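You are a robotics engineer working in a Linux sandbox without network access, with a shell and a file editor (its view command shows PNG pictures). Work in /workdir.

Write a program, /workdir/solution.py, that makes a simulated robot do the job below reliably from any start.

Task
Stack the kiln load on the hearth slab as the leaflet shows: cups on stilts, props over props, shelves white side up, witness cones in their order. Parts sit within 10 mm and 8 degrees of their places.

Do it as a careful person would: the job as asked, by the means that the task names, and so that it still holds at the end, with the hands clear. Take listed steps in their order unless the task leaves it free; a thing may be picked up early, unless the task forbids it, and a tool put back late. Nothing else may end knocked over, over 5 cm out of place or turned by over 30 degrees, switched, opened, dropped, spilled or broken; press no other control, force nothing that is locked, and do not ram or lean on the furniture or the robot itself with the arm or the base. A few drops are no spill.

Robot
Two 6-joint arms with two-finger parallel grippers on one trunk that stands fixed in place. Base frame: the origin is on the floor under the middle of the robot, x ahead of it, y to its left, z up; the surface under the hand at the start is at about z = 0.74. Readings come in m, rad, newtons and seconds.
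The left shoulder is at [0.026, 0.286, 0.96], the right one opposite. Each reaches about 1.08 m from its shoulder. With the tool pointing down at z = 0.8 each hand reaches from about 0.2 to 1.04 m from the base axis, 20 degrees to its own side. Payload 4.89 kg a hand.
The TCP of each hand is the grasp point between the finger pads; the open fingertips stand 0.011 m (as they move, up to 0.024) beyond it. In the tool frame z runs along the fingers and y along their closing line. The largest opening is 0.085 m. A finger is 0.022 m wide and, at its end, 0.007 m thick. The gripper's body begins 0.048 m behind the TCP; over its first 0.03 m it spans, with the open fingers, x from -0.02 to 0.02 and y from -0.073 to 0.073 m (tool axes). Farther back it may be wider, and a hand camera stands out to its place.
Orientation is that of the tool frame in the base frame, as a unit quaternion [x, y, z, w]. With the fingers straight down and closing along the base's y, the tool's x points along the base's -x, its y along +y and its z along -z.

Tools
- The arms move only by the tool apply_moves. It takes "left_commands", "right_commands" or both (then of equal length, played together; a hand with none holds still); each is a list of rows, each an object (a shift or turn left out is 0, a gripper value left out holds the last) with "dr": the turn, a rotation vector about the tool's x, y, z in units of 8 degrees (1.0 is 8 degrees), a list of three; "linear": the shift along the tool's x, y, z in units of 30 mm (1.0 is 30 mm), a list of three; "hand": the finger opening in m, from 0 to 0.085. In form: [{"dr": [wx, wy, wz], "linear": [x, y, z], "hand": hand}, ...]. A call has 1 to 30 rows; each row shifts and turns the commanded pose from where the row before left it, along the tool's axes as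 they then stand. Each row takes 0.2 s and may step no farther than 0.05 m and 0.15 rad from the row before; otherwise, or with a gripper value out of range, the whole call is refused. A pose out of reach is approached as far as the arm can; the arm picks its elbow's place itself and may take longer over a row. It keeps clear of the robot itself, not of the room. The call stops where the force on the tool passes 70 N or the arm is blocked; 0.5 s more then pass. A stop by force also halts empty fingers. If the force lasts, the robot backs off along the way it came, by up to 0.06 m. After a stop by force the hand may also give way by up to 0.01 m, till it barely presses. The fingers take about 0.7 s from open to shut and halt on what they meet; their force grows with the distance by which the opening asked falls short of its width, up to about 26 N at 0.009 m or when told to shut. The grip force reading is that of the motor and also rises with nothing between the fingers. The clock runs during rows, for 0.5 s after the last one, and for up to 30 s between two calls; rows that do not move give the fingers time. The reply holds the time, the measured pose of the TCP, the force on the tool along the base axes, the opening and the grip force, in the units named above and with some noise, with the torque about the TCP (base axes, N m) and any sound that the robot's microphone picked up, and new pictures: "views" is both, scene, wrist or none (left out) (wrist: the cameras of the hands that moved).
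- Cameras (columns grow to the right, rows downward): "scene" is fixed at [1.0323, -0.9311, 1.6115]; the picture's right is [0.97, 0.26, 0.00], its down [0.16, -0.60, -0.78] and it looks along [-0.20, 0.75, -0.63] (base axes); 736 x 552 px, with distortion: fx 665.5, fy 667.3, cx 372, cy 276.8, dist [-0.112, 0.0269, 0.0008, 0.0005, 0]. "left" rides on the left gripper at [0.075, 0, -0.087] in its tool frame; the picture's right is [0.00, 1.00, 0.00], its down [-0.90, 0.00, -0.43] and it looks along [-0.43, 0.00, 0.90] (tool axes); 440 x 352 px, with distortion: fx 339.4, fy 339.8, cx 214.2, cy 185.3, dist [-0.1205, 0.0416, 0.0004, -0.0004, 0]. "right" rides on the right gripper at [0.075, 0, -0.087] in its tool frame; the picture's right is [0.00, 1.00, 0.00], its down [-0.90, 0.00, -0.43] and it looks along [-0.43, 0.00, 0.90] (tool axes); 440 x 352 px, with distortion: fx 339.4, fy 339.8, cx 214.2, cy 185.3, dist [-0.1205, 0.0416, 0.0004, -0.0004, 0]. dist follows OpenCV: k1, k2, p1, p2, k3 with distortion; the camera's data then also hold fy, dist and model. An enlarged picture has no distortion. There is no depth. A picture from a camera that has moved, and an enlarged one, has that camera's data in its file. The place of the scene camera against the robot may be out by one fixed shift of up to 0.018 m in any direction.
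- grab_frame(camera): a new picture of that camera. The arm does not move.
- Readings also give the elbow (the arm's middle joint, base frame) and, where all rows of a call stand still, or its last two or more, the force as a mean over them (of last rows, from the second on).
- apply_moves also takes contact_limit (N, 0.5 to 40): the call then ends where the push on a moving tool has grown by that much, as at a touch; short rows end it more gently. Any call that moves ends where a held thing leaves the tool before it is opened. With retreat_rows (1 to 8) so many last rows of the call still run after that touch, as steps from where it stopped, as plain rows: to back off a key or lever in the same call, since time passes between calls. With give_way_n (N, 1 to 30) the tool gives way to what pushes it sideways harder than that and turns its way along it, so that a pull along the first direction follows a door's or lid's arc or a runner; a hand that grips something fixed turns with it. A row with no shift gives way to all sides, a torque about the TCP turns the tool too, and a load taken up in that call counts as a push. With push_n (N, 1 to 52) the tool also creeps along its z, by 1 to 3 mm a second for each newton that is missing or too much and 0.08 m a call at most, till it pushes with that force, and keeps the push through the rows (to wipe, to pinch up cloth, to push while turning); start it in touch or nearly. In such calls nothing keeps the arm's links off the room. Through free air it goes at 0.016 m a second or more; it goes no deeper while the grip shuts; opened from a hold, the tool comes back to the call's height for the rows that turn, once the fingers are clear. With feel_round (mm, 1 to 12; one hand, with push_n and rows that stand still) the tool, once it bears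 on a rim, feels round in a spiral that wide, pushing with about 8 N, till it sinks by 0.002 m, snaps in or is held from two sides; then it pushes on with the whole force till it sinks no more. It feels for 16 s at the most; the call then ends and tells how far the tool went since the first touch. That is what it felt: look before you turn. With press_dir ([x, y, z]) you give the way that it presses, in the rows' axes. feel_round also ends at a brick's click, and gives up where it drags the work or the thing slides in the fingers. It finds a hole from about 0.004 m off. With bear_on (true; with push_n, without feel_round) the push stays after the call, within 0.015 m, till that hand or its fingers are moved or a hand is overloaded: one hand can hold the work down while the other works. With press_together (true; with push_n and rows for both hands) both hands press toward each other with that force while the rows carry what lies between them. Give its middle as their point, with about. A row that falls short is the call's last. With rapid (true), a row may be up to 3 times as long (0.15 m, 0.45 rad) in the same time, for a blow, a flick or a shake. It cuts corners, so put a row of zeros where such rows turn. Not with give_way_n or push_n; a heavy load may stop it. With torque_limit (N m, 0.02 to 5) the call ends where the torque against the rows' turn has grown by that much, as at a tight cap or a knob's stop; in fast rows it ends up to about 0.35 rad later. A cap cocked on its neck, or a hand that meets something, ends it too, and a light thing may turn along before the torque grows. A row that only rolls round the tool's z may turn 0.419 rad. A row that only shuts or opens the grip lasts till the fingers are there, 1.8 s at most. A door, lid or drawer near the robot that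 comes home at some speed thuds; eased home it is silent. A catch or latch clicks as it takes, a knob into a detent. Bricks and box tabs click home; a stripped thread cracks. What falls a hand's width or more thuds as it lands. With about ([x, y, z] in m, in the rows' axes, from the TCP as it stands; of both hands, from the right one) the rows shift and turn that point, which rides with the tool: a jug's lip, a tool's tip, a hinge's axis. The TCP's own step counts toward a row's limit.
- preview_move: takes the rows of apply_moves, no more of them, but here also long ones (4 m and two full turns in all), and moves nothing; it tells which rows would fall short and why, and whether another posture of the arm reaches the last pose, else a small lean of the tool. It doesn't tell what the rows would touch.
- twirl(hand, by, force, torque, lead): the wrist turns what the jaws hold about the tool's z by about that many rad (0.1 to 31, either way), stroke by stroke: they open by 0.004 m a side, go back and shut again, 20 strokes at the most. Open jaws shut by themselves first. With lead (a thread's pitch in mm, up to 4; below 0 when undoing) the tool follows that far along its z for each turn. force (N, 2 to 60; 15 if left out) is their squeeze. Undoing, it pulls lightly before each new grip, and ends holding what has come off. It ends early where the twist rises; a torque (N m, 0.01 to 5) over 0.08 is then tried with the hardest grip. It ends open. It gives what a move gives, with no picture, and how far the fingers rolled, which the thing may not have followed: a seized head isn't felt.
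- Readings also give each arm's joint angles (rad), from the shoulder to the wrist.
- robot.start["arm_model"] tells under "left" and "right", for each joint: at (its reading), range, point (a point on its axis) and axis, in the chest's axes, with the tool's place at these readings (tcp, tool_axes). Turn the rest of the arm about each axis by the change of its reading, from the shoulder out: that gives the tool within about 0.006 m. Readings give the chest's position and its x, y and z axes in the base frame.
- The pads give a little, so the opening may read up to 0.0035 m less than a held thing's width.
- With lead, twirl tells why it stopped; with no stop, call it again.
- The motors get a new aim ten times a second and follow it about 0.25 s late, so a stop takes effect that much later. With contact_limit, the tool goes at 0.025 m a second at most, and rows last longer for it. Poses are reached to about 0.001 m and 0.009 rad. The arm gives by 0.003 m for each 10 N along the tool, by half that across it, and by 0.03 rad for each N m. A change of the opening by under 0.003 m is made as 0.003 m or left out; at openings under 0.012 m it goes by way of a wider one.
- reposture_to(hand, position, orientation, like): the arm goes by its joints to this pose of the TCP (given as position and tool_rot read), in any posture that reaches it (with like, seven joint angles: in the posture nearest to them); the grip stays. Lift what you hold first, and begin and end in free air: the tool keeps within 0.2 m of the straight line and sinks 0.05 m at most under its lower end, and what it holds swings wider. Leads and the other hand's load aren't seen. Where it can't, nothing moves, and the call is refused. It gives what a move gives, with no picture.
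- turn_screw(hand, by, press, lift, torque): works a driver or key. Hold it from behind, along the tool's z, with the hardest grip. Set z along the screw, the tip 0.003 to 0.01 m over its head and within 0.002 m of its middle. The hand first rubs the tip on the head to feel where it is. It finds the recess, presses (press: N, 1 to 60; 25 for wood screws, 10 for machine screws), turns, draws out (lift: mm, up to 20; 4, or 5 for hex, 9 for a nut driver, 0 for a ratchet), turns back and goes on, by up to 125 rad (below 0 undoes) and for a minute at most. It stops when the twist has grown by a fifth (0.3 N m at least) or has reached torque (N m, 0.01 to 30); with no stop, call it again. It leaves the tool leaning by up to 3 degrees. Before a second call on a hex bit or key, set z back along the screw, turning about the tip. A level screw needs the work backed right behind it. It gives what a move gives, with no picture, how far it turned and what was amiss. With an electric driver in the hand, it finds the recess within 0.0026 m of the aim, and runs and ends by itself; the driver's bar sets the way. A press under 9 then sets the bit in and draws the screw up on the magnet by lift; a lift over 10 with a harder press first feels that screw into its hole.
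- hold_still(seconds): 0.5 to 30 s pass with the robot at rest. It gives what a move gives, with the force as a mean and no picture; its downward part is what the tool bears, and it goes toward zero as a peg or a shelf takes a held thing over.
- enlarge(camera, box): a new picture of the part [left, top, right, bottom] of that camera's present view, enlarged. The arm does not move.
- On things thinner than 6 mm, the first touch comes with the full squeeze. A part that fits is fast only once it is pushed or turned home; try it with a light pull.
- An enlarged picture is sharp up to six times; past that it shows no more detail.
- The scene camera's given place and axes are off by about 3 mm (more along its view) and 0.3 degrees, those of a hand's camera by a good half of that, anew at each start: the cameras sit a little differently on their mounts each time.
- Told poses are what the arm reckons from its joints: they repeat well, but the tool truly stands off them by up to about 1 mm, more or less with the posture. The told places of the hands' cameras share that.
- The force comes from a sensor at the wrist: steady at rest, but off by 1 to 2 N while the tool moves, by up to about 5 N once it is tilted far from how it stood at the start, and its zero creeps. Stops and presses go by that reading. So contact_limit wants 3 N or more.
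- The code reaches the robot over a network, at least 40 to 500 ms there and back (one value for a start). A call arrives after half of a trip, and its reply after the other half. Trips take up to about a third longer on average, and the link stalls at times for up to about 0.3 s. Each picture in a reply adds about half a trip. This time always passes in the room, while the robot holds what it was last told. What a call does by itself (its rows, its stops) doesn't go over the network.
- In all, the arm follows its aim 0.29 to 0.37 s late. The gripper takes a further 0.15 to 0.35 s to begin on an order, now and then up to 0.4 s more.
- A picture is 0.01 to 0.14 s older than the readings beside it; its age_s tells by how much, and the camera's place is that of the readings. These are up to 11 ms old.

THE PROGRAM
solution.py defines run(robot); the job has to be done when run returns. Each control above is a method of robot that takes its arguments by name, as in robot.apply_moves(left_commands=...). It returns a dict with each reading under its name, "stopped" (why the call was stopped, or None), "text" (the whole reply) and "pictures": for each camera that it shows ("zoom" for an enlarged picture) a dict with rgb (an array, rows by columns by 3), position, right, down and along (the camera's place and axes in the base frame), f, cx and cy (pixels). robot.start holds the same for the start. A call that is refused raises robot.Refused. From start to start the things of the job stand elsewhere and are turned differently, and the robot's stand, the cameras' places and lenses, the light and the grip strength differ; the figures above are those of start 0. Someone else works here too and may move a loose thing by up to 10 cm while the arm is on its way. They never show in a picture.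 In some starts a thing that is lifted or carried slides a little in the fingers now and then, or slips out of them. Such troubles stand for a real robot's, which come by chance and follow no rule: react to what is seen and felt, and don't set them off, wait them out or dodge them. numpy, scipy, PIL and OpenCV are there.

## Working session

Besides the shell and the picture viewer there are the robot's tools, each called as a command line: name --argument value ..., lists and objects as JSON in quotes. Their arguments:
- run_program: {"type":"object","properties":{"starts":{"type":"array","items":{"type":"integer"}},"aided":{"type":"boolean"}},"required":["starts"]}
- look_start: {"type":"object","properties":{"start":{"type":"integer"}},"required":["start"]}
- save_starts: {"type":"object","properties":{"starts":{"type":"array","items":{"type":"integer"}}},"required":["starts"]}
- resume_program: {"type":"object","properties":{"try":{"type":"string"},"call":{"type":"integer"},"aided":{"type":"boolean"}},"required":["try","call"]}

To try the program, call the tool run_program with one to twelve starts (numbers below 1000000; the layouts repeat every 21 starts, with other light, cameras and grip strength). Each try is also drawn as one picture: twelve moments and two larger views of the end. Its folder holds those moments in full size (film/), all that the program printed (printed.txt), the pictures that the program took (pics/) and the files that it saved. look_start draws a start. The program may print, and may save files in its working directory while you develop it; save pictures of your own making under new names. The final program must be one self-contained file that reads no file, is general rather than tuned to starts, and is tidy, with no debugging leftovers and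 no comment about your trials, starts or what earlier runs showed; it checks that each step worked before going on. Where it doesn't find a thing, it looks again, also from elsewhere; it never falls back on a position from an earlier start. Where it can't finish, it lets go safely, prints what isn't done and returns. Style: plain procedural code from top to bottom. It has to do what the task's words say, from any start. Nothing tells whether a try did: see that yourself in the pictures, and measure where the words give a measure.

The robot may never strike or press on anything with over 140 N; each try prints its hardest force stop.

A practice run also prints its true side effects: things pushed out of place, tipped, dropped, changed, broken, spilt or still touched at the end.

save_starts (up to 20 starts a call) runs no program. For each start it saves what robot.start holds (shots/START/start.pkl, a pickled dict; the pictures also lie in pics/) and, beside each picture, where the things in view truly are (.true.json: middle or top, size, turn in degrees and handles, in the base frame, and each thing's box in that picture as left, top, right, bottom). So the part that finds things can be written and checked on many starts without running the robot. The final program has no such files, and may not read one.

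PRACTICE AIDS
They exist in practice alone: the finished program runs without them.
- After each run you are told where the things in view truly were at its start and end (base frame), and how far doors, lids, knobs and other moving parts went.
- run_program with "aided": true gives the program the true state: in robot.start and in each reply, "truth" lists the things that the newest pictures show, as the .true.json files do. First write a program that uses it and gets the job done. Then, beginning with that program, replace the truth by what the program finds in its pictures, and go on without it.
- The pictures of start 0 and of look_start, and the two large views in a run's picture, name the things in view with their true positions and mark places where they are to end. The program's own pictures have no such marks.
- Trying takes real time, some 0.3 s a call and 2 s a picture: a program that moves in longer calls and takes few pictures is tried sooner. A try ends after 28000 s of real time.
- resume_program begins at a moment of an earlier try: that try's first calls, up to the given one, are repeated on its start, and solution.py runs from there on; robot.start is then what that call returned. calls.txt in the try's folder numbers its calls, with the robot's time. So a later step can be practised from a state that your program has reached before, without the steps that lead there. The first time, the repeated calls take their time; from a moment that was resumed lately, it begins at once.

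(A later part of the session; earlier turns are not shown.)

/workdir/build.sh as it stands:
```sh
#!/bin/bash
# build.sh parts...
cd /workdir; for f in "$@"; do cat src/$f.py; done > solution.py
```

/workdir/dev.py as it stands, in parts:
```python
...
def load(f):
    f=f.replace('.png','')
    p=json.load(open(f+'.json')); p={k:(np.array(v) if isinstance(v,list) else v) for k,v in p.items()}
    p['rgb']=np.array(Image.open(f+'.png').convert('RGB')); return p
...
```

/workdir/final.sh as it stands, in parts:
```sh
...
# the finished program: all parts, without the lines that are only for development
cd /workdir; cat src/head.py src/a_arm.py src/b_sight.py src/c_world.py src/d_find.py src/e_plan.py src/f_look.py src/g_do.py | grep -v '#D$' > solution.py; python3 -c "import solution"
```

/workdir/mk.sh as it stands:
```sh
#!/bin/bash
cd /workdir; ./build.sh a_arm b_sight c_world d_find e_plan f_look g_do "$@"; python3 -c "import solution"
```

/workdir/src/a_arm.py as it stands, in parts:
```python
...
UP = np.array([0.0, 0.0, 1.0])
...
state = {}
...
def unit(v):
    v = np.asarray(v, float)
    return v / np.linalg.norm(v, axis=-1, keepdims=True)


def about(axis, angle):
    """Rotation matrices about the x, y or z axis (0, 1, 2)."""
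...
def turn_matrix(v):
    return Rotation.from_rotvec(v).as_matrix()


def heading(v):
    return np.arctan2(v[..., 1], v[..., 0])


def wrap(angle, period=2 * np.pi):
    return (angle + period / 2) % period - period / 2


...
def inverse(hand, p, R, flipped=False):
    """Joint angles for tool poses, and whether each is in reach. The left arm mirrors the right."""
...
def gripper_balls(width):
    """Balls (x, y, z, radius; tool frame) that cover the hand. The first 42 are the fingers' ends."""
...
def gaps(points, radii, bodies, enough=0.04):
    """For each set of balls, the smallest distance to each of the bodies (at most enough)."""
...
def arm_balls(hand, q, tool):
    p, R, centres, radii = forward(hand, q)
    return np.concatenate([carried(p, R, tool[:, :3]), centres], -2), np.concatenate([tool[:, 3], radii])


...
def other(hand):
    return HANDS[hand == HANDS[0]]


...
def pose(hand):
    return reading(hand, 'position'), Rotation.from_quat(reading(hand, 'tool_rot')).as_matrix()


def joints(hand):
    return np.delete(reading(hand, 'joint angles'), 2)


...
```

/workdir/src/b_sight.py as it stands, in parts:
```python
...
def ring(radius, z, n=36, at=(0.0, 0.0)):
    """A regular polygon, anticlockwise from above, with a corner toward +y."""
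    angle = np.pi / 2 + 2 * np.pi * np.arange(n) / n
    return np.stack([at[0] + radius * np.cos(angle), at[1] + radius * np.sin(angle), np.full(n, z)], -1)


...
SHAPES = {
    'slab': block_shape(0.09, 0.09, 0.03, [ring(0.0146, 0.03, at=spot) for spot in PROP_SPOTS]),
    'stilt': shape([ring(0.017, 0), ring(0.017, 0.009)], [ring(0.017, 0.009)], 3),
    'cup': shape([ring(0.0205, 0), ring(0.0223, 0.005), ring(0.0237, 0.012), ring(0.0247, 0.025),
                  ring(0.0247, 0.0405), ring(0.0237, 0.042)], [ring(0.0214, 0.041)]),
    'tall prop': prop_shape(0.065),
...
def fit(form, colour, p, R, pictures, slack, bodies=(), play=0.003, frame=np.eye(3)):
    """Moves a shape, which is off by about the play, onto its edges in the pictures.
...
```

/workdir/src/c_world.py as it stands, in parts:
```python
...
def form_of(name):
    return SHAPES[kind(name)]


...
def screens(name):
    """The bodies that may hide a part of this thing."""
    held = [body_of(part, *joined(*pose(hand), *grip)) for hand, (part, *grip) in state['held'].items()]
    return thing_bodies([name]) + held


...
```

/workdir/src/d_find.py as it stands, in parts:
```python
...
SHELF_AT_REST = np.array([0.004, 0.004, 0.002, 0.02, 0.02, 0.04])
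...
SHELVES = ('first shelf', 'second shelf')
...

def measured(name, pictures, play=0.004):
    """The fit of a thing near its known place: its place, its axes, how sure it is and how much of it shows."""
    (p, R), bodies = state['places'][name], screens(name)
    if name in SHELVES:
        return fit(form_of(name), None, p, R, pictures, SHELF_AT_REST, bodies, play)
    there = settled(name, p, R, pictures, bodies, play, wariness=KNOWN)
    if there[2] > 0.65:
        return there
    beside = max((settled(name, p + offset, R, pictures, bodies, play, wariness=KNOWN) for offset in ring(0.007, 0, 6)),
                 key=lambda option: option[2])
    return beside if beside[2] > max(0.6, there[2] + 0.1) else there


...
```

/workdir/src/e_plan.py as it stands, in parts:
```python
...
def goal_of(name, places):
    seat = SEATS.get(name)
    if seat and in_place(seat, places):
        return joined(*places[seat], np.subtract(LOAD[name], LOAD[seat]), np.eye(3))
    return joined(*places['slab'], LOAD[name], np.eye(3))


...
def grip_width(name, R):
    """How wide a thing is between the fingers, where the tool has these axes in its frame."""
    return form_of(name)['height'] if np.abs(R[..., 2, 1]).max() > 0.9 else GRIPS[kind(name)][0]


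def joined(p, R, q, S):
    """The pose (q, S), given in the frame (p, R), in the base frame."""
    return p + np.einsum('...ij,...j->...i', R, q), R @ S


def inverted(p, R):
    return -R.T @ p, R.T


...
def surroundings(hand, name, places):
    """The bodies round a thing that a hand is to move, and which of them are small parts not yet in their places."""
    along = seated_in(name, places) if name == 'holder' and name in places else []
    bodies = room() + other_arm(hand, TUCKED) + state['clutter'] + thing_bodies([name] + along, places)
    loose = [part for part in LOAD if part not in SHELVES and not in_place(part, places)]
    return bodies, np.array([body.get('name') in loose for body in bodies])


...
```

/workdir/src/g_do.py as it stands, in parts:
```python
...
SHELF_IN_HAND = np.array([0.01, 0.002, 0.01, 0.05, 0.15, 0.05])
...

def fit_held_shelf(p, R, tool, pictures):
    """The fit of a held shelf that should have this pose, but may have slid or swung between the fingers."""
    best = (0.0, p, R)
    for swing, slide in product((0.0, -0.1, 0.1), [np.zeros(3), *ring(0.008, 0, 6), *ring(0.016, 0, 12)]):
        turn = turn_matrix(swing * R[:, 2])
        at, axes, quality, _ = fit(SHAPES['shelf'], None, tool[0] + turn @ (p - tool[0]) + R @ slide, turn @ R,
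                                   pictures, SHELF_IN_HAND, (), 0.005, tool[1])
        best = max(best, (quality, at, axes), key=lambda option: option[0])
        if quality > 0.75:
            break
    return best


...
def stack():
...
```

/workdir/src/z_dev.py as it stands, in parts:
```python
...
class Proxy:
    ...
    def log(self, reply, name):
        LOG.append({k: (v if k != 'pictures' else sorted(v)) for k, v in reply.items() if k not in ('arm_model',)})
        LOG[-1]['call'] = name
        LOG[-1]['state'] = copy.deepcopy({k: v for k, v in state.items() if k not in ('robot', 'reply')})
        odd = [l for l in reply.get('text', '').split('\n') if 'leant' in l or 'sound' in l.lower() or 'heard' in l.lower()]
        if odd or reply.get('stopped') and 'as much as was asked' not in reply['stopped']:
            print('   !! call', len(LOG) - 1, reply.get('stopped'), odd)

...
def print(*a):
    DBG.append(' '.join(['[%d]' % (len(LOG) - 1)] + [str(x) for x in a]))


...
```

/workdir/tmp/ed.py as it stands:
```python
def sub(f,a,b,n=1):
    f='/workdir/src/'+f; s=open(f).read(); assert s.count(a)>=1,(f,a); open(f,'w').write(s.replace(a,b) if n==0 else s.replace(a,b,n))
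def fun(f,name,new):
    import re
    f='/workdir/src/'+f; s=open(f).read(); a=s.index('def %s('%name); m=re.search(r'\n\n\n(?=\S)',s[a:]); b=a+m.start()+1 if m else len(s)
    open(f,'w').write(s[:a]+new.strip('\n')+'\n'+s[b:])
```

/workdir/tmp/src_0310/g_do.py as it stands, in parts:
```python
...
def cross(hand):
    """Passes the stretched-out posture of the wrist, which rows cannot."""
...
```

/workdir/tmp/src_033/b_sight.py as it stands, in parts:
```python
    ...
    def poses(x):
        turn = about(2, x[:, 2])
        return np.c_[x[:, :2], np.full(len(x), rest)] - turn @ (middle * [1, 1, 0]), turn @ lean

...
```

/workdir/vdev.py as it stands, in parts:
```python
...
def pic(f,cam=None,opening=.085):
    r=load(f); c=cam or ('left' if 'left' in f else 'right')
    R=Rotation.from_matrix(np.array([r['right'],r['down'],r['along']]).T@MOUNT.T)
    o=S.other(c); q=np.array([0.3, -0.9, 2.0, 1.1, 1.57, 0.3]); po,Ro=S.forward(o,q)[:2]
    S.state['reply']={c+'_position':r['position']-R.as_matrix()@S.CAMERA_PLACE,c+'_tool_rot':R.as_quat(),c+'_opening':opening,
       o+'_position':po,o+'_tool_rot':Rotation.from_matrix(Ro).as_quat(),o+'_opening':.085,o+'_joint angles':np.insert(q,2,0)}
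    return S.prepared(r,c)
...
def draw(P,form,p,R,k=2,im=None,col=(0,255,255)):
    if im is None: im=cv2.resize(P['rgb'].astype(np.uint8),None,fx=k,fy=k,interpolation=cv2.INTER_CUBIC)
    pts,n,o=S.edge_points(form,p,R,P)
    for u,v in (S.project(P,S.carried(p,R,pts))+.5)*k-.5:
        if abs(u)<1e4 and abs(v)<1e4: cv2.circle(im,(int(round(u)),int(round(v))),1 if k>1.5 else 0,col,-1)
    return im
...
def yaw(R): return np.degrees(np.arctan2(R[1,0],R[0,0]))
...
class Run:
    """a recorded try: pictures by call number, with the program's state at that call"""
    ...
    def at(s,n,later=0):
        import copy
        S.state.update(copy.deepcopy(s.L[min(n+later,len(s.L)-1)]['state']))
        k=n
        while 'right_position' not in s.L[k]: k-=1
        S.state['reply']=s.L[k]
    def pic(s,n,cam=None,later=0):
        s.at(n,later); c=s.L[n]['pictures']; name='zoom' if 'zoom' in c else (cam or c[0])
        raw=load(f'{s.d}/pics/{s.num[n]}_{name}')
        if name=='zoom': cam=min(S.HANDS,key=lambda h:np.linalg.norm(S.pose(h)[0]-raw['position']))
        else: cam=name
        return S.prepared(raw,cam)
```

```bash
cd /workdir && ./mk.sh z_dev && python3 - <<'E'
from vdev import *
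np.set_printoptions(precision=1,suppress=True,linewidth=200)
r=Run('049_start247'); r.at(155,1)
st=S.state
print(st['held'])
hand='right'; name='first shelf'
goal=S.goal_of(name,st['places'])
print('goal',goal[0]*1000,yaw(goal[1]))
_, *grip=st['held'][hand]
grasp = S.joined(0, S.about(2, 2*np.pi*np.arange(4)/4), *S.inverted(*grip))
bodies,loose=S.surroundings(hand,name,st['places'])
p,R=S.joined(*goal,*grasp)
lift=0.004*S.UP
shifts=[lift, lift-0.03*R[...,2], -0.07*R[...,2],0.025*S.UP,0.05*S.UP]
q,ok=S.inverse(hand,np.stack([p+s for s in shifts],-2),R[...,None,:,:],True)
print(ok); print(np.round(q,2)*100)
tool=S.gripper_balls(S.grip_width(name,grasp[1])+S.SPARE)
for k in range(4):
    g=S.gaps(*S.arm_balls(hand,q[k],tool),bodies,0.02)
    print(k,p[k]*1000,{(bodies[n].get('name',n)):np.round(g[:,n]*1000,1) for n in range(len(bodies)) if g[:,n].min()<0.02})
print('hand now',S.pose(hand)[0]*1000,S.joints(hand)*100)
for n,(p,R) in st['places'].items(): print(n,p*1000,round(yaw(R)))
E
```

```text
{'right': ('first shelf', array([ 0.1, -0. ,  0. ]), array([[ 0.8,  0.6,  0. ],
       [-0. , -0. ,  1. ],
       [ 0.6, -0.8, -0. ]]))}
goal [752.6   5.3 835. ] -135.66811858627662
[[False False False False False]
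 [False False False False False]
 [ True  True  True  True  True]
 [False False False False False]]
[[[  33.  177.    0.  334. -115.  159.]
  [  32.  176.    0.  334. -116.  159.]
  [  30.  176.    0.  333. -118.  159.]
  [  33.  175.    0.  332. -115.  159.]
  [  33.  173.    0.  330. -115.  159.]]

 [[  69.  180.    0.  337. -236.  158.]
  [  71.  179.    0.  336. -234.  158.]
  [  74.  179.    0.  336. -231.  158.]
  [  69.  177.    0.  335. -236.  158.]
  [  69.  175.    0.  332. -236.  158.]]

 [[  50.   80.  170.   92. -216. -156.]
  [  53.   77.  176.   96. -219. -156.]
  [  58.   74.  184.  102. -224. -156.]
  [  50.   76.  170.   89. -216. -156.]
  [  50.   71.  170.   84. -216. -156.]]

 [[   1.  119.   85.   45.  -10. -157.]
  [  -3.  117.   89.   47.   -6. -158.]
  [  -8.  119.   85.   30.   -1. -173.]
  [   1.  116.   85.   43.  -10. -157.]
  [   1.  113.   85.   39.  -10. -157.]]]
0 [794.4  76.3 838.8] {0: array([-16.3, -12.7, -10.7,  -1.2,  16.9]), 45: array([-11.3,  -7.7,  -5.7,   3.8,  20. ]), 'slab': array([-46.3, -42.7, -40.7, -31.2, -13.1]), 'holder': array([16.7, 18.9, 19.5, 20. , 20. ]), 'pink cone': array([-12.6,  -5.6,   0.5,   1.3,  17.2]), 'yellow cone': array([-23.4, -25.3, -26.4, -11. ,   5.7]), 'first stilt': array([-1. ,  5.8, 15.3, -2.1,  2. ]), 'second stilt': array([-18.6, -12.6,  -4.4, -15.4,  -6. ]), 'blue cup': array([ -9. ,  -2.1,   7.4, -10.4, -11.8]), 'green cup': array([-27.1, -21.1, -13. , -24.4, -21.5]), 'first tall prop': array([-43.2, -48.2, -47. , -45.6, -48. ])}
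1 [681.5  47.1 838.8] {0: array([-37.3, -32.9, -30.3, -20.4,   0. ]), 'slab': array([-44.3, -30.6,  -9.7, -27.4,  -7. ]), 'first short prop': array([-39.5, -41.3, -43.1, -24.8,  -7.6]), 'second tall prop': array([ 2.6,  9.7, 20. , -0.8, -4.5]), 'third tall prop': array([-18.6,  -2.3,  18.2, -18.3, -17.8])}
2 [710.8 -65.8 838.8] {'green cup': array([ 1. ,  8. , 20. , 14.6, 20. ]), 'third tall prop': array([15.8, 20. , 20. , 20. , 20. ])}
3 [823.7 -36.6 838.8] {45: array([20. , 19.7, 18.6, 20. , 20. ]), 'yellow cone': array([17.6, 19.4, 12.7, 20. , 20. ]), 'first tall prop': array([ 2. ,  5.1, 20. ,  5.5, 18.2])}
hand now [711.1 -66.4 871.4] [  50.1   74.9  169.8   88.5 -217.1 -156.7]
slab [752.6   5.3 740. ] -136
leaflet [951.1 183.6 872.4] -46
rack [1044.8 -162.4  740. ] -60
second shelf [1058.5 -187.4  827. ] -66
first short prop [620.1  70.2 740. ] 145
purple cone [871.3  94.4 740. ] -18
second short prop [661.  365.2 740. ] 140
third short prop [494.  115.6 740. ] -55
holder [ 702.8 -215.   740. ] -42
dish [952.4  -4.8 740. ] 45
pink cone [ 764.1 -154.   740. ] -169
yellow cone [ 820.9 -215.3  740. ] 172
first stilt [788.5  30.  770. ] 106
second stilt [726.5 -30.8 770. ] -136
blue cup [787.9  29.8 783. ] 136
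green cup [727.2 -31.1 783. ] 175
first tall prop [794.1 -38.9 770. ] -46
second tall prop [753.1  90.2 770. ] -96
third tall prop [668.1   4.9 770. ] 164
```

```bash
cd /workdir && python3 ev2.py 049 246 | tail -20; python3 - <<'E'
from vdev import *
r=Run('049_start246')
ims=[]
for n,cam in ((249,'left'),(255,'left')):
    print(n,r.L[n].get('pictures'))
    P=r.pic(n,cam)
    st=S.state
    if n==249:
        name,*grip=st['held']['right']; p,R=S.joined(*S.pose('right'),*grip)
        im=draw(P,S.SHAPES['shelf'],p,R,2)
        r.at(249,1); name,*grip=S.state['held']['right']; r.at(249); p,R=S.joined(*S.pose('right'),*grip)
        im=draw(P,S.SHAPES['shelf'],p,R,2,im,(255,0,0))
    else:
        im=draw(P,S.SHAPES['shelf'],*st['places']['second shelf'],2)
        r.at(255,1)
        im=draw(P,S.SHAPES['shelf'],*S.state['places']['second shelf'],2,im,(255,0,0))
    ims.append(im)
cv2.imwrite('tmp/m.png',np.concatenate(ims,1)[...,::-1])
E
```

```text
49_start246
   113 t=351.4 first shelf slid [-0.  -0.2  3.6] base [-1.1  3.4 -0.2] tilt 2 open 0.0088
   189 t=517.9 purple cone slid [  8.7   0.4 -39.1] base [ 0.2 -0.8 40. ] tilt 0 open 0.0136
   191 t=519.0 purple cone slid [-2.7 -0.1 -1.1] base [-1.9  2.1  0.5] tilt 0 open 0.0136
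   192 t=521.4 purple cone slid [  5.4  -0.8 -27. ] base [ 0.4  0.8 27.6] tilt 0 open 0.0136
   193 t=523.5 purple cone slid [ 1.2  0.2 -4. ] base [ 0.1 -0.4  4.2] tilt 0 open 0.0136
   195 t=526.1 purple cone slid [ 2.4  0.6 12.9] base [  2.3  -0.5 -13. ] tilt 0 open 0.0136
   196 t=530.0 purple cone slid [  2.4  -0.8 -14.3] base [ 0.3  0.9 14.5] tilt 0 open 0.0136
   245 t=669.4 second shelf slid [3.5 8.8 2.5] base [ 2.6  3.4 -8.8] tilt 6 open 0.0095
   251 t=685.4 second shelf slid [-0.4 -7.8  1.2] base [1.1 0.4 7.8] tilt 2 open 0.0092
   274 t=748.8 witness cone moved [0.777, 0.027, 0.868] -> [0.819, -0.016, 0.868] yaw 75.0->-166.0 tilt 0
249 ['left']
255 ['left']
```

View /workdir/tmp/m.png

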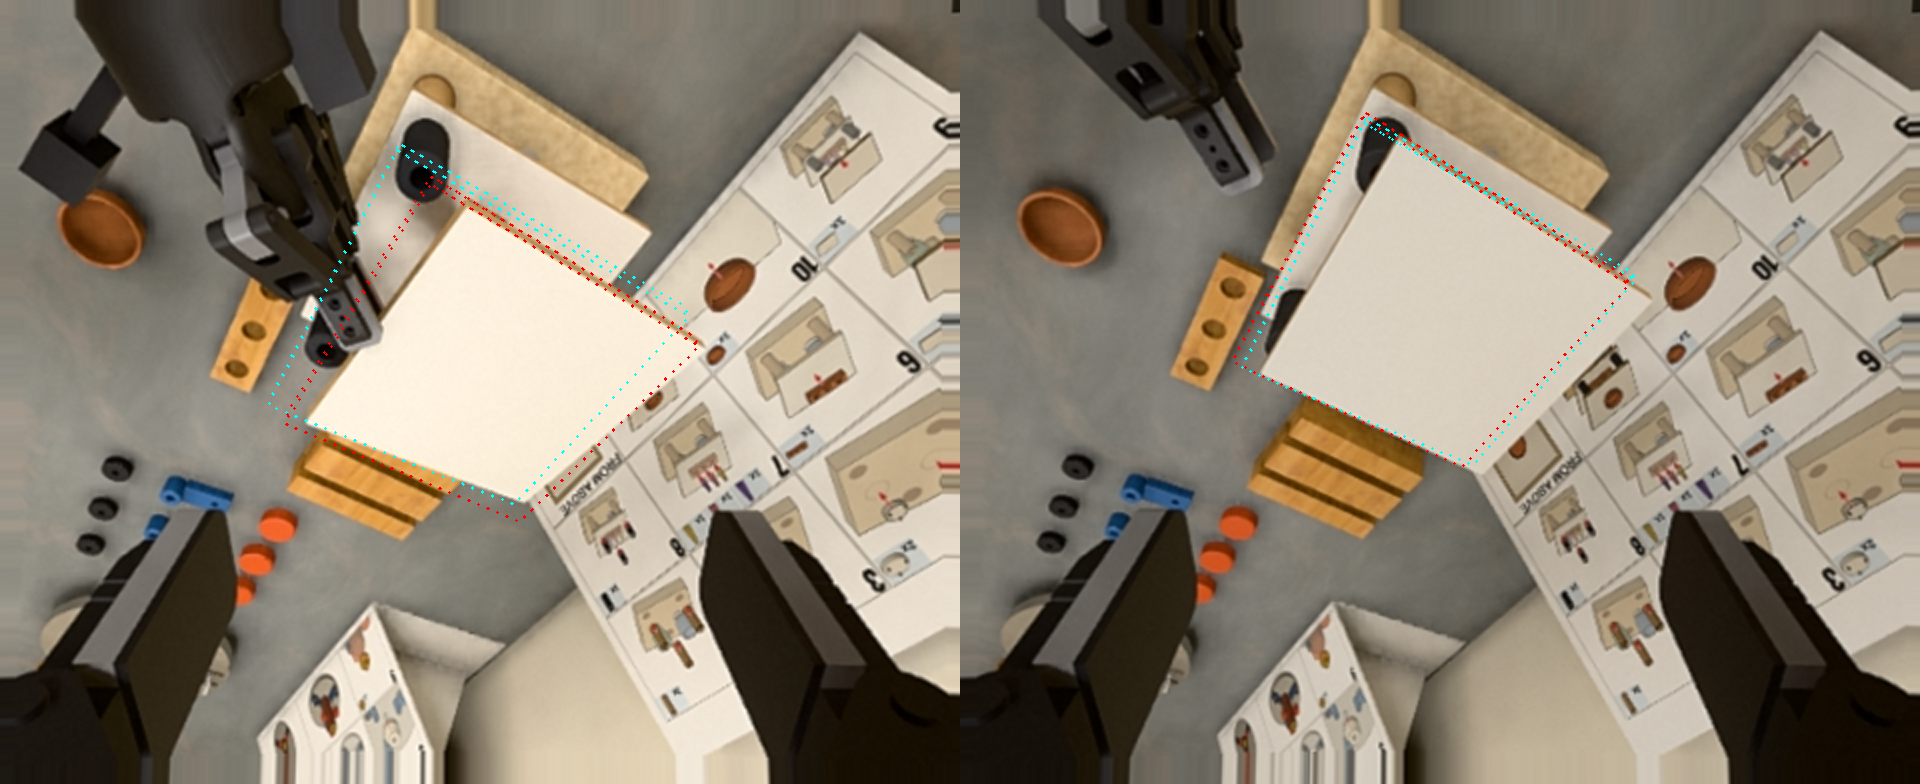

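```bash
cd /workdir && cat ev2.py; python3 - <<'E'
from vdev import *
np.set_printoptions(precision=1,suppress=True,linewidth=200)
r=Run('049_start246')
for n in range(240,257):
    L=r.L[n]
    T=[t for t in L.get('truth',[]) if t['name']=='kiln shelf']
    r.at(n)
    s=''
    if 'right' in S.state['held']:
        name,*grip=S.state['held']['right']; p,R=S.joined(*S.pose('right'),*grip)
        s=(p+R[:,2]*0.0045)*1000
    print(n,L['call'],round(L['t'],1),L.get('stopped'),'%.4f'%L['right_opening'],s,[(np.array(t['centre'])*1000,t.get('yaw'),t.get('tilt')) for t in T])
print(T[0])
E
```

```text
import sys,glob,pickle,numpy as np
from scipy.spatial.transform import Rotation
np.set_printoptions(precision=1,suppress=True,linewidth=200)
def events(d):
    L=pickle.load(open(d+'/log.pkl','rb')); known=[]; out=[]; last=None; rel={}
    for n,r in enumerate(L):
        if 'right_position' in r: last=r
        T=r.get('truth') or []
        held={h:v[0] for h,v in r['state'].get('held',{}).items()}
        for h in ('left','right'):
            if h not in held or 'right_position' not in r:
                if h not in held: rel.pop(h,None)
                continue
            p=np.array(r[h+'_position']); R=Rotation.from_quat(r[h+'_tool_rot']).as_matrix()
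            key=held[h].split()[-1]
            C=[t for t in T if key in t['name'] and np.linalg.norm(t['centre']-p)<0.11]
            if C:
                t=min(C,key=lambda t:np.linalg.norm(t['centre']-p)); x=(t['centre']-p)@R*1000
                if h in rel and rel[h][0]==held[h] and np.linalg.norm(x-rel[h][1])>2.5: out.append(f'{n} t={r["t"]} {held[h]} slid {x-rel[h][1]} base {R@(x-rel[h][1])} tilt {t["tilt"]} open {r[h+"_opening"]}')
                rel[h]=(held[h],x)
        used=set()
        new=[]
        for t in T:
            c=np.array(t['centre']); K=[k for k in range(len(known)) if known[k]['name']==t['name'] and np.linalg.norm(c-known[k]['centre'])<0.0025 and abs(known[k]['tilt']-t['tilt'])<4 and k not in used]
            if K: used.add(K[0])
            else: new.append(t)
        for t in new:
            c=np.array(t['centre']); K=[k for k in range(len(known)) if known[k]['name']==t['name'] and k not in used]
            total={'tall kiln prop':3,'short kiln prop':3,'witness cone':3,'kiln stilt':2,'chalky espresso cup':2,'kiln shelf':2}.get(t['name'],1)
            near=any(np.linalg.norm(c-last[h+'_position'])<0.11 and held[h].split()[-1] in t['name'] for h in held)
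            if sum(k['name']==t['name'] for k in known)<total and not near: known.append(t); used.add(len(known)-1); continue
            if not K: continue
            k=min(K,key=lambda k:np.linalg.norm(c-known[k]['centre'])-0.5*known[k].get('near',0))
            if not near and not known[k].get('near'): out.append(f'{n} t={last["t"]} {t["name"]} moved {known[k]["centre"]} -> {t["centre"]} yaw {known[k]["yaw"]}->{t["yaw"]} tilt {t["tilt"]}')
            known[k]=dict(t,near=near); used.add(k)
        for k in used:
            if not held: known[k]['near']=False
        if r.get('stopped') and 'as much' not in r['stopped']: out.append(f'{n} t={r["t"]} {held} '+r['stopped'][:70])
        for l in r.get('text','').split('\n'):
            if any(w in l for w in('sound','thud','leant','click','heard')): out.append(f'{n} '+l[:150])
    return out
if __name__=='__main__':
    for d in sorted(glob.glob('/workdir/runs/%s_start%s'%(sys.argv[1],sys.argv[2] if len(sys.argv)>2 else '*'))):
        print(d[-11:]); print('\n'.join('   '+e for e in events(d)))
240 apply_moves 650.8 None 0.0228  [(array([809.,  13., 839.]), -135.0, 0), (array([1053., -157.,  826.]), -47.0, 90)]
241 apply_moves 653.0 None 0.0228  [(array([809.,  13., 839.]), -135.0, 0), (array([1053., -157.,  826.]), -47.0, 90)]
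242 apply_moves 655.9 None 0.0228  [(array([809.,  13., 839.]), -135.0, 0), (array([1053., -157.,  826.]), -47.0, 90)]
243 apply_moves 658.0 None 0.0088  [(array([809.,  13., 839.]), -135.0, 0), (array([1054., -158.,  826.]), -50.0, 90)]
244 apply_moves 660.0 None 0.0088 [1053.1 -159.1  885.8] [(array([809.,  13., 839.]), -135.0, 0), (array([1056., -156.,  857.]), -29.0, 90)]
245 apply_moves 669.4 None 0.0095 [ 336.1 -126.7 1126.4] [(array([809.,  13., 839.]), -135.0, 0), (array([ 317., -104., 1118.]), -36.0, 6)]
246 apply_moves 671.9 None 0.0095 [ 479.4  -16.1 1097.2] [(array([809.,  13., 839.]), -135.0, 0), (array([ 460.,    7., 1089.]), -36.0, 6)]
247 reposture_to 673.4 None 0.0095 [ 656.6   12.  1097.1] [(array([809.,  13., 839.]), -135.0, 0), (array([ 654.,   42., 1088.]), -71.0, 7)]
248 apply_moves 677.1 None 0.0095 [808.8  12.7 930.8] [(array([809.,  13., 839.]), -135.0, 0), (array([836.,  26., 920.]), -139.0, 8)]
249 apply_moves 681.4 None 0.0095 [808.8  12.3 931.1] [(array([809.,  13., 839.]), -135.0, 0), (array([836.,  25., 920.]), -139.0, 8)]
250 apply_moves 683.2 None 0.0095 [807.5  13.5 933. ] [(array([809.,  13., 839.]), -135.0, 0), (array([817.,  22., 922.]), -137.0, 8)]
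251 apply_moves 685.4 None 0.0092 [807.3  13.1 903.1] [(array([809.,  13., 839.]), -135.0, 0), (array([818.,  22., 900.]), -137.0, 2)]
252 apply_moves 687.0 stopped in row 5 (right hand): the force on the tool changed by as much as was asked; the commanded pose now lies on the row's line, as far along as the tool got 0.0092 [808.3  13.2 900.4] [(array([809.,  13., 839.]), -135.0, 0), (array([819.,  22., 899.]), -137.0, 0)]
253 apply_moves 689.1 None 0.0235  [(array([809.,  13., 839.]), -135.0, 0), (array([818.,  22., 898.]), -137.0, 0)]
254 apply_moves 691.1 None 0.0235  [(array([809.,  13., 839.]), -135.0, 0), (array([818.,  22., 898.]), -137.0, 0)]Traceback (most recent call last):
  File "<stdin>", line 12, in <module>
KeyError: 't'
```

```bash
cd /workdir && cat > tmp/sh1.py <<'E'
from vdev import *
import time
np.set_printoptions(precision=1,suppress=True,linewidth=200)
cases=[]
for d in sorted(glob.glob('runs/04[0-9]_start*')):
    if not os.path.exists(d+'/log.pkl'): continue
    try: r=Run(os.path.basename(d))
    except Exception as e: continue
    for n,L in enumerate(r.L):
        st=L['state']
        for h,v in st.get('held',{}).items():
            if v[0] in S.SHELVES and L.get('pictures')==[S.other(h)] and 'truth' in L and n in r.num:
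                cases.append((os.path.basename(d),n,h))
print(len(cases))
pickle.dump(cases,open('tmp/shelf_cases.pkl','wb'))
for d,n,h in cases:
    r=Run(d); P=r.pic(n,S.other(h)); name,*grip=S.state['held'][h]; tool=S.pose(h); p,R=S.joined(*tool,*grip)
    t0=time.time(); q,at,ax=S.fit_held_shelf(p,R,tool,[P]); dt=time.time()-t0
    T=min([t for t in r.L[n]['truth'] if t['name']=='kiln shelf'],key=lambda t:np.linalg.norm(t['centre']-p))
    print(d,n,name[:3],h[0],'%.2f %.2fs'%(q,dt),'slid',(T['centre']-p-R[:,2]*.0045)@tool[1]*1000,T['tilt'],'err',(at+ax[:,2]*.0045-T['centre'])*1000)
E
python3 -c "exec(open('tmp/sh1.py').read())" 2>&1 | tail -90
```

```text
88
042_start126 117 fir r 0.88 0.01s slid [ 1.9 -0.  -2.9] 0 err [ 0.2 -0.5  0.2]
042_start126 239 sec r 0.87 0.02s slid [-4.5  0.1  6.3] 0 err [0.1 0.  0.4]
042_start127 116 fir r 0.89 0.01s slid [0.4 1.  1.4] 0 err [ 0.9 -2.   1.3]
042_start127 239 sec r 0.90 0.01s slid [ 0.2 -0.1  1.5] 0 err [ 1.4 -2.1  0.4]
042_start128 132 fir r 0.87 0.01s slid [-2.4 -0.7  5.1] 1 err [-1.  -0.4  0.7]
042_start128 253 sec r 0.87 0.01s slid [-0.2  0.7  2.3] 1 err [-0.5 -1.   0.3]
042_start129 116 fir r 0.88 0.01s slid [ 0.6 -0.9 -0.1] 1 err [0.5 0.  0.8]
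042_start129 240 sec r 0.91 0.01s slid [ 0.  -1.1 -0.5] 0 err [0.9 0.6 0.9]
042_start130 150 fir r 0.76 0.01s slid [ 0.2 -0.2  2.1] 0 err [0.6 0.6 0.1]
042_start130 274 sec r 0.84 0.01s slid [ 0.6 -0.6  0. ] 0 err [1.2 1.1 0.9]
042_start131 153 fir r 0.86 0.02s slid [0.9 1.  3.1] 0 err [0.6 0.1 1.1]
042_start131 274 sec r 0.86 0.01s slid [-0.1 -0.7  1.5] 0 err [ 1.3 -0.6  1. ]
042_start132 132 fir r 0.87 0.01s slid [ 2.  -0.3  1.4] 1 err [ 1.9 -0.3  0.7]
042_start133 117 fir r 0.87 0.01s slid [0.8 0.6 2.8] 0 err [-0.5 -0.6  0.5]
042_start133 237 sec r 0.89 0.01s slid [-1.3  0.1  1.5] 0 err [-0.9 -0.5 -0.2]
042_start134 119 fir r 0.84 0.01s slid [-0.3  0.6  1. ] 0 err [-0.1  0.4  0.8]
042_start134 241 sec r 0.86 0.01s slid [ 0.1 -0.2  2.1] 0 err [0.3 0.2 0.1]
042_start144 115 fir r 0.90 0.01s slid [-1.1  0.5  0.1] 0 err [1.  0.  0.3]
042_start144 248 sec r 0.89 0.01s slid [-0.4  1.   1.3] 0 err [0.4 0.4 0.7]
042_start145 132 fir r 0.87 0.01s slid [-6.5  0.5  5.1] 0 err [ 0.7  0.6 -0. ]
042_start145 267 sec r 0.92 0.01s slid [-0.1 -0.4 -0.1] 0 err [ 1.7  0.5 -0.1]
042_start146 137 fir r 0.86 0.01s slid [-0.2  1.1  1.8] 0 err [-0.9  1.5  0.8]
042_start146 258 sec r 0.89 0.01s slid [-0.4  1.   1.2] 0 err [0.1 1.3 0.4]
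043_start135 129 fir r 0.85 0.02s slid [-1.1  1.5  0.3] 1 err [-0.5  0.4  0.6]
043_start135 260 sec r 0.90 0.01s slid [-0.4  1.2  0.6] 0 err [-0.1  0.1  0.7]
043_start136 147 fir r 0.85 0.01s slid [-3.  -0.3  2.8] 0 err [-1.1 -1.6  0.4]
043_start136 286 sec r 0.90 0.01s slid [-1.4  0.   2.1] 1 err [-0.8 -1.3  0.1]
043_start137 169 fir r 0.83 0.01s slid [1.  0.6 1. ] 0 err [ 1.  -0.6  0.4]
043_start138 116 fir r 0.82 0.01s slid [-0.1 -0.2  1. ] 0 err [ 0.6 -1.4  0.3]
043_start138 246 sec r 0.87 0.02s slid [0.8 0.3 0.6] 0 err [ 0.6 -1.2  1.2]
043_start139 133 fir r 0.87 0.01s slid [ 3.8 -1.   2.5] 1 err [-1.1  0.   0.1]
043_start139 256 sec r 0.88 0.02s slid [-0.9 -0.2  1.9] 0 err [-0.7 -0.8 -0.1]
043_start140 129 fir r 0.88 0.01s slid [0.5 2.  2.1] 0 err [-0.4  0.5  0.8]
043_start140 394 sec r 0.91 0.02s slid [ 0.2  1.6 -1.1] 0 err [ 0.3 -0.2  0.3]
043_start141 117 fir r 0.89 0.01s slid [ 0.5 -1.6 -1.7] 1 err [ 1.5 -0.9  1.4]
043_start141 252 sec r 0.95 0.01s slid [ 1.9 -1.1 -5.1] 0 err [ 1.8 -0.7  0.3]
043_start142 157 fir r 0.83 0.01s slid [-2.1 -1.1 -0.8] 0 err [-1.1  0.7  0.8]
043_start142 301 sec r 0.82 0.02s slid [-3.2 -0.8  0.1] 0 err [-2.   0.9 -0. ]
043_start143 126 fir r 0.88 0.01s slid [-2.4 -2.2  2.1] 1 err [ 0.  -1.1  0.7]
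043_start143 261 sec r 0.88 0.01s slid [-1.4 -1.3 -0.5] 0 err [ 0.8 -1.1  0.3]
043_start149 146 fir r 0.84 0.01s slid [0.5 0.8 3. ] 1 err [-0.6 -2.   0.4]
043_start149 289 sec r 0.83 0.05s slid [6.3 0.7 7.3] 0 err [-0.3 -2.   0.3]
043_start151 184 fir r 0.88 0.01s slid [-3.4 -1.3  1.8] 1 err [ 0.4 -0.5  0.7]
043_start151 314 sec r 0.84 0.01s slid [ 0.9 -0.8  5.5] 0 err [-1.3 -2.7  1.9]
044_start147 128 fir r 0.75 0.71s slid [ 3.1 -0.8 -8.7] 0 err [ 0.2 -0.1  1.2]
044_start147 255 sec r 0.82 0.01s slid [-1.6 -0.5  1.8] 0 err [ 0.2 -0.1  0.9]
044_start148 139 fir r 0.91 0.02s slid [0.6 0.8 2.7] 0 err [-0.2 -0.8  0.4]
044_start148 267 sec r 0.91 0.01s slid [-1.4 -0.8  1.9] 0 err [-0.6 -0.5 -0.1]
044_start150 177 fir r 0.81 0.01s slid [0.6 2.2 7.9] 1 err [-1.2  0.6  1.6]
044_start150 307 sec r 0.83 0.01s slid [-0.   1.6  2.3] 0 err [-0.5  0.6  1.1]
044_start152 143 fir r 0.90 0.05s slid [2.2 1.9 4.7] 1 err [-0.4 -0.5  1. ]
044_start152 303 sec r 0.88 0.01s slid [3.7 1.2 2.7] 1 err [0.3 0.  0.3]
044_start154 151 fir r 0.84 0.01s slid [-0.3  0.5  1. ] 1 err [-0.1 -2.1 -0.2]
044_start154 318 sec r 0.90 0.01s slid [0.2 0.3 0.9] 0 err [ 1.5 -2.4  0.1]
044_start155 149 fir r 0.87 0.01s slid [ 0.7  2.4 -0.5] 1 err [-0.2  0.9  1.2]
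044_start155 275 sec r 0.88 0.01s slid [ 1.8  1.9 -0.9] 1 err [0.1 0.9 0.9]
044_start158 136 fir r 0.85 0.01s slid [-0.9  0.9  2.9] 1 err [ 0.1 -0.   0.5]
044_start158 277 sec r 0.88 0.01s slid [-0.5  1.   2.9] 1 err [0.2 0.8 0.6]
044_start161 157 fir r 0.87 0.01s slid [-2.1  1.6  1.2] 0 err [2.  0.3 1.1]
044_start161 308 sec r 0.87 0.01s slid [-1.6  0.4 -0.5] 0 err [2.4 0.8 0.7]
044_start165 115 fir r 0.89 0.01s slid [-9.1  2.   8.5] 1 err [ 0.7 -0.6  0.9]
044_start165 260 sec r 0.86 0.01s slid [-0.2  0.3  2.5] 0 err [ 0.8 -0.8  0.7]
044_start166 201 fir r 0.88 0.01s slid [-1.1  0.7  1.2] 0 err [0.6 1.3 0.8]
044_start166 332 sec r 0.92 0.01s slid [ 1.7 -0.6  0.7] 1 err [1.4 0.2 0.4]
044_start174 160 fir r 0.87 0.01s slid [-2.3 -1.   6. ] 1 err [-0.4 -0.7  1.2]
048_start190 118 fir r 0.88 0.01s slid [0.6 0.9 4.7] 0 err [ 2.  -0.7  1.2]
048_start190 247 sec r 0.89 0.01s slid [5.4 0.2 0.9] 0 err [ 2.3 -1.4  0.1]
048_start193 140 fir r 0.87 0.01s slid [-0.7 -0.6  1. ] 0 err [-1.1  1.1 -0.1]
048_start193 270 sec r 0.93 0.01s slid [-1.7 -0.6  2.6] 1 err [-0.2  1.6 -0. ]
049_start143 117 fir r 0.85 0.01s slid [-2.3 -2.1  1. ] 1 err [-0.  -0.5  1.6]
049_start143 244 sec r 0.87 0.01s slid [-1.6 -1.3  0.3] 1 err [ 0.3 -0.4  0.3]
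049_start193 147 fir r 0.89 0.01s slid [-1.5 -0.8  2.5] 0 err [-0.2  1.7  0.3]
049_start193 279 sec r 0.94 0.01s slid [-1.6 -0.6  2.3] 0 err [-0.7  1.7  0.3]
049_start243 117 fir r 0.75 0.08s slid [0.9 1.3 1.2] 0 err [-0.3 -1.6  1.4]
049_start243 246 sec r 0.87 0.01s slid [-1.5 -1.   1.5] 0 err [-0.2 -0.5  1.6]
049_start246 117 fir r 0.84 0.01s slid [-2.1 -1.   6.3] 1 err [ 0.4 -0.1  1.2]
049_start246 249 sec r 0.62 0.65s slid [-10.3  11.3  28.1] 8 err [-8.9 -7.  11.3]
049_start247 155 fir r 0.87 0.01s slid [-0.5 -1.2  0.7] 0 err [-0.3 -1.4  0.6]
049_start249 117 fir r 0.82 0.01s slid [-1.1  0.7  0.3] 0 err [ 0.2 -0.7  0.4]
049_start249 245 sec r 0.82 0.01s slid [-1.9  1.1  4.9] 0 err [-0.4 -0.9  0.8]
049_start251 128 fir r 0.88 0.01s slid [-0.3  0.   2.1] 0 err [ 1.5 -0.5 -0.5]
049_start251 254 sec r 0.93 0.01s slid [-0.3  0.1  0.7] 0 err [ 0.9 -0.3 -0.2]
049_start253 120 fir r 0.82 0.01s slid [-2.6  0.5  8.1] 1 err [-0.9 -0.1  0.5]
049_start253 257 sec r 0.86 0.01s slid [-0.4  0.4  0.7] 0 err [ 0.4 -0.1  0.4]
049_start254 132 fir r 0.89 0.01s slid [-0.3 -0.7  1.6] 0 err [0.6 0.1 0.2]
049_start254 267 sec r 0.87 0.01s slid [-3.7 -1.2  0.7] 0 err [-0.4  0.3  0.6]
049_start257 142 fir r 0.89 0.01s slid [0.6 0.6 4. ] 1 err [-0.5  0.1  0.4]
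049_start257 271 sec r 0.87 0.01s slid [0.5 0.6 2.3] 0 err [-0.7  0.   0.7]
```

```bash
cd /workdir && python3 - <<'E'
exec(open('tmp/ed.py').read())
sub('d_find.py','''def measured(name, pictures, play=0.004):
    """The fit of a thing near its known place: its place, its axes, how sure it is and how much of it shows."""
    (p, R), bodies = state['places'][name], screens(name)
    if name in SHELVES:
        return fit(form_of(name), None, p, R, pictures, SHELF_AT_REST, bodies, play)
''','''def fit_shelf(guesses, reach, pictures, slack, bodies, frame):
    """The fit of a shelf near the first of these poses. Two of its edges are enough for a poor fit, so unless that
    is good, it is tried from each pose, shifted by up to the reach within its own plane and turned in it."""
    shifts = [np.zeros(3), *(at for k in range(1, int(reach / 0.008) + 1) for at in ring(0.008 * k, 0, 6 * k))]
    fits = []
    for shift, (p, R), swing in product(shifts, guesses, (0.0, -0.12, 0.12)):
        fits.append(fit(SHAPES['shelf'], None, p + R @ shift, R @ about(2, swing), pictures, slack, bodies, 0.005, frame))
        if fits[-1][2] > 0.75:
            break
    best = max(fits, key=lambda option: option[2])
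    return best if best[2] > fits[0][2] + 0.05 else fits[0]


def measured(name, pictures, play=0.004):
    """The fit of a thing near its known place: its place, its axes, how sure it is and how much of it shows."""
    (p, R), bodies = state['places'][name], screens(name)
    if name in SHELVES:
        return fit_shelf([(p, R)], 0.025, pictures, SHELF_AT_REST, bodies, np.eye(3))
''')
fun('g_do.py','fit_held_shelf','''def fit_held_shelf(p, R, tool, pictures):
    """The fit of a held shelf that should have this pose, but may have slid or swung between the fingers.
    It may sag too, which is left out: the props will lift it again."""
    sag = turn_matrix(0.1 * unit(np.cross(UP, p - tool[0])))
    guesses = [(p, R), (tool[0] + sag @ (p - tool[0]), sag @ R)]
    at, axes, quality, _ = fit_shelf(guesses, 0.042, pictures, SHELF_IN_HAND, (), tool[1])
    slide = (at - p) @ R * [1, 1, 0]
    return quality, *joined(p, R, slide, about(2, heading(axes[:, 0] @ R)))
''')
E
./mk.sh z_dev; cat > tmp/sh2.py <<'E'
from vdev import *
import time
np.set_printoptions(precision=1,suppress=True,linewidth=200)
cases=pickle.load(open('tmp/shelf_cases.pkl','rb')); rng=np.random.default_rng(1)
E0=[];bad=0;N=0;ts=[]
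for d,n,h in cases:
    r=Run(d); P=r.pic(n,S.other(h)); name,*grip=S.state['held'][h]; tool=S.pose(h); p,R=S.joined(*tool,*grip)
    T=min([t for t in r.L[n]['truth'] if t['name']=='kiln shelf'],key=lambda t:np.linalg.norm(t['centre']-p))
    q,at,ax=S.fit_held_shelf(p,R,tool,[P])
    e=(at+ax[:,2]*.0045-T['centre'])*1000; dy=S.wrap(yaw(ax)-T['yaw'],90)
    if np.hypot(*e[:2])>3 or abs(dy)>1.5: print(d,n,'%.2f'%q,e,dy)
    E0.append(np.hypot(*e[:2]))
    if d=='049_start246' and n==249: print('246:',q,e,dy); continue
    for k in range(2):
        a=rng.uniform(0,2*np.pi); s=rng.uniform(.012,.038); droop=rng.uniform(0,.15)*(k==1); sw=rng.uniform(-.2,.2)
        sag=S.turn_matrix(-droop*S.unit(np.cross(S.UP,at-tool[0])))
        p1=tool[0]+sag@(at-tool[0]); R1=sag@ax@S.about(2,sw); p1=p1+R1@[s*np.cos(a),s*np.sin(a),0]
        t0=time.time(); q1,a1,x1=S.fit_held_shelf(p1,R1,(tool[0],sag@tool[1]),[P]); ts.append(time.time()-t0)
        e=(a1-at)*1000; dy=S.wrap(yaw(x1)-yaw(ax),90); N+=1
        if np.hypot(*e[:2])>3.5 or abs(dy)>2: bad+=1; print('  BAD',d,n,'s %.0f droop %.0f sw %.0f'%(s*1000,np.degrees(droop),np.degrees(sw)),'%.2f (%.2f)'%(q1,q),e,round(dy,1))
print('plain err',np.mean(E0),np.max(E0),'bad',bad,N,'time',np.mean(ts),np.max(ts))
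E
python3 -c "exec(open('tmp/sh2.py').read())" 2>&1 | tail -50
```

```text
  BAD 042_start126 239 s 32 droop 3 sw -1 0.77 (0.87) [-3.5 -1.1  3.4] 0.4
  BAD 042_start133 117 s 18 droop 2 sw -10 0.76 (0.87) [4.4 1.  3.1] -0.7
  BAD 042_start133 237 s 23 droop 6 sw -1 0.80 (0.89) [-5.7 -1.7  6.4] 0.8
  BAD 042_start144 115 s 25 droop 2 sw -8 0.80 (0.90) [4.5 1.1 2.6] -0.7
  BAD 042_start144 248 s 16 droop 8 sw -2 0.78 (0.89) [-4.7 -0.8  9.8] 0.4
  BAD 042_start145 267 s 20 droop 3 sw 10 0.85 (0.92) [-3.5 -1.1  4.1] 0.6
  BAD 042_start146 258 s 25 droop 0 sw -5 0.78 (0.89) [6.7 2.1 0. ] -1.0
  BAD 043_start138 246 s 34 droop 8 sw -11 0.75 (0.87) [-3.6 -1.4  9.4] 0.5
  BAD 043_start142 301 s 32 droop 0 sw -8 0.78 (0.82) [-4.3 -1.7 -0. ] 0.8
  BAD 043_start142 301 s 26 droop 5 sw -0 0.81 (0.82) [-5.4 -1.5  5.3] 0.8
043_start151 314 0.84 [-1.2 -2.6  0.8] 1.631624159006492
  BAD 044_start148 267 s 37 droop 0 sw 8 0.78 (0.91) [-2.1 -0.6 -0. ] 2.2
  BAD 044_start148 267 s 37 droop 7 sw 11 0.82 (0.91) [-3.2 -1.8  8.3] 1.9
  BAD 044_start152 143 s 37 droop 0 sw -5 0.77 (0.90) [7.6 2.1 0.1] -1.1
  BAD 044_start165 115 s 23 droop 0 sw -11 0.75 (0.89) [7.3 2.2 0. ] -1.0
  BAD 044_start166 332 s 14 droop 3 sw -4 0.85 (0.92) [-4.1 -1.3  3.9] 0.8
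  BAD 049_start193 147 s 17 droop 0 sw 8 0.75 (0.89) [ 3.4 -2.5 -0. ] -0.1
  BAD 049_start193 147 s 25 droop 8 sw -6 0.78 (0.89) [-10.6  -2.9  11. ] 1.2
246: 0.7713143136264344 [-1.3 -1.9 11.3] -0.27539616486845375
  BAD 049_start251 254 s 38 droop 0 sw -5 0.82 (0.93) [ 6.   1.7 -0. ] -0.9
  BAD 049_start253 257 s 33 droop 8 sw -8 0.77 (0.86) [-6.  -2.2  9.2] 1.1
plain err 1.1924182342954799 2.911329837057675 bad 19 174 time 1.5361992093338364 7.027892589569092
```

```bash
cd /workdir && python3 - <<'E'
exec(open('tmp/ed.py').read())
fun('d_find.py','fit_shelf','''def fit_shelf(guesses, reach, pictures, slack, bodies, frame):
    """The fit of a shelf near the first of these poses. Two of its edges are enough for a poor fit, so unless that
    is good, it is tried from each pose, shifted by up to the reach within its own plane and turned in it."""
    def tried(p, R):
        return fit(SHAPES['shelf'], None, p, R, pictures, slack, bodies, 0.005, frame)

    there = tried(*guesses[0])
    if there[2] > 0.8:
        return there
    shifts = [np.zeros(3), *(at for k in range(1, int(reach / 0.008) + 1) for at in ring(0.008 * k, 0, 6 * k))]
    fits = [tried(p + R @ shift, R @ about(2, swing)) for shift, (p, R), swing in product(shifts, guesses, (0, -0.12, 0.12))]
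    fits.sort(key=lambda option: -option[2])
    beside = max((tried(*tried(*option[:2])[:2]) for option in fits[:8]), key=lambda option: option[2])
    return beside if beside[2] > max(0.6, there[2] + 0.04) else there
''')
E
./mk.sh z_dev; sed -i 's/for d,n,h in cases:/for d,n,h in cases[::2]+[c for c in cases if c[:2]==("049_start246",249)]:/' tmp/sh2.py; python3 -c "exec(open('tmp/sh2.py').read())" 2>&1 | tail -50
```

```text
Still running in the background as job /tmp/bash_jobs.1000/e3fd93b62ccb (pid 14815).
```

```bash
cat /tmp/bash_jobs.1000/e3fd93b62ccb/stdout
```

```text
246: 0.8778140998460068 [-0.7 -1.  11.3] -0.9197953424253171
246: 0.8778140998460068 [-0.7 -1.  11.3] -0.9197953424253171
plain err 1.1752667051113959 2.7708666629574457 bad 0 86 time 6.742198686267054 8.264986038208008
```

```bash
cd /workdir && cat > tmp/sh3.py <<'E'
from vdev import *
import time,re,sys
np.set_printoptions(precision=1,suppress=True,linewidth=200)
cnt=0;slow=0
for d in sorted(glob.glob('runs/049_start*')+glob.glob('runs/044_start*')[:6]):
    r=Run(os.path.basename(d)); lines=open(d+'/dbg.txt').read().split('\n'); cur=None
    for l in lines:
        m=re.match(r'\[(\d+)\] (.*)',l)
        if not m: continue
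        n,t=int(m[1]),m[2]
        mm=re.match(r'(\w+ \w+( \w+)?|holder|dish) (right|left) ',t)
        if mm: cur=mm[1]
        jobs=[]
        if (t.startswith('  look ') or t.startswith('  again')) and cur in S.SHELVES:
            k=n
            while k not in r.num: k-=1
            jobs=[(cur,[k])]
        if t.startswith('   looked 0'):
            ks=[k for k in range(n-3,n+1) if k in r.num and r.L[k]['pictures']==['right']][-3:]
            jobs=[(s,ks) for s in S.SHELVES]
        for name,ks in jobs:
            if not ks or 'truth' not in r.L[ks[-1]]: continue
            Ps=[r.pic(k,later=0) for k in ks]; r.at(ks[-1])
            if name not in S.state['places']:
                r.at(ks[-1],1)
                if name not in S.state['places']: continue
            p0,R0=S.state['places'][name]
            f0=S.fit(S.SHAPES['shelf'],None,p0,R0,Ps,S.SHELF_AT_REST,S.screens(name),0.005)
            t0=time.time(); p,R,q,v=S.measured(name,Ps); dt=time.time()-t0; cnt+=1; slow+=dt>.3
            T=[t for k in ks for t in r.L[k]['truth'] if t['name']=='kiln shelf']
            if not T: continue
            T=min(T,key=lambda t:np.linalg.norm(t['centre']-p0-R0[:,2]*.0045))
            e=(p+R[:,2]*.0045-T['centre'])*1000; e0=(f0[0]+f0[1][:,2]*.0045-T['centre'])*1000
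            if np.linalg.norm(p-f0[0])>1e-6 or np.linalg.norm(e)>4: print(d[5:],n,name[:3],t[:9],'z%.0f'%(1000*p0[2]),'q %.2f->%.2f vis %.2f %.1fs'%(f0[2],q,v,dt),e0,'->',e)
print(cnt,slow)
E
timeout 570 python3 -c "exec(open('tmp/sh3.py').read())" 2>&1 | tail -70
```

```text
(no output)
```

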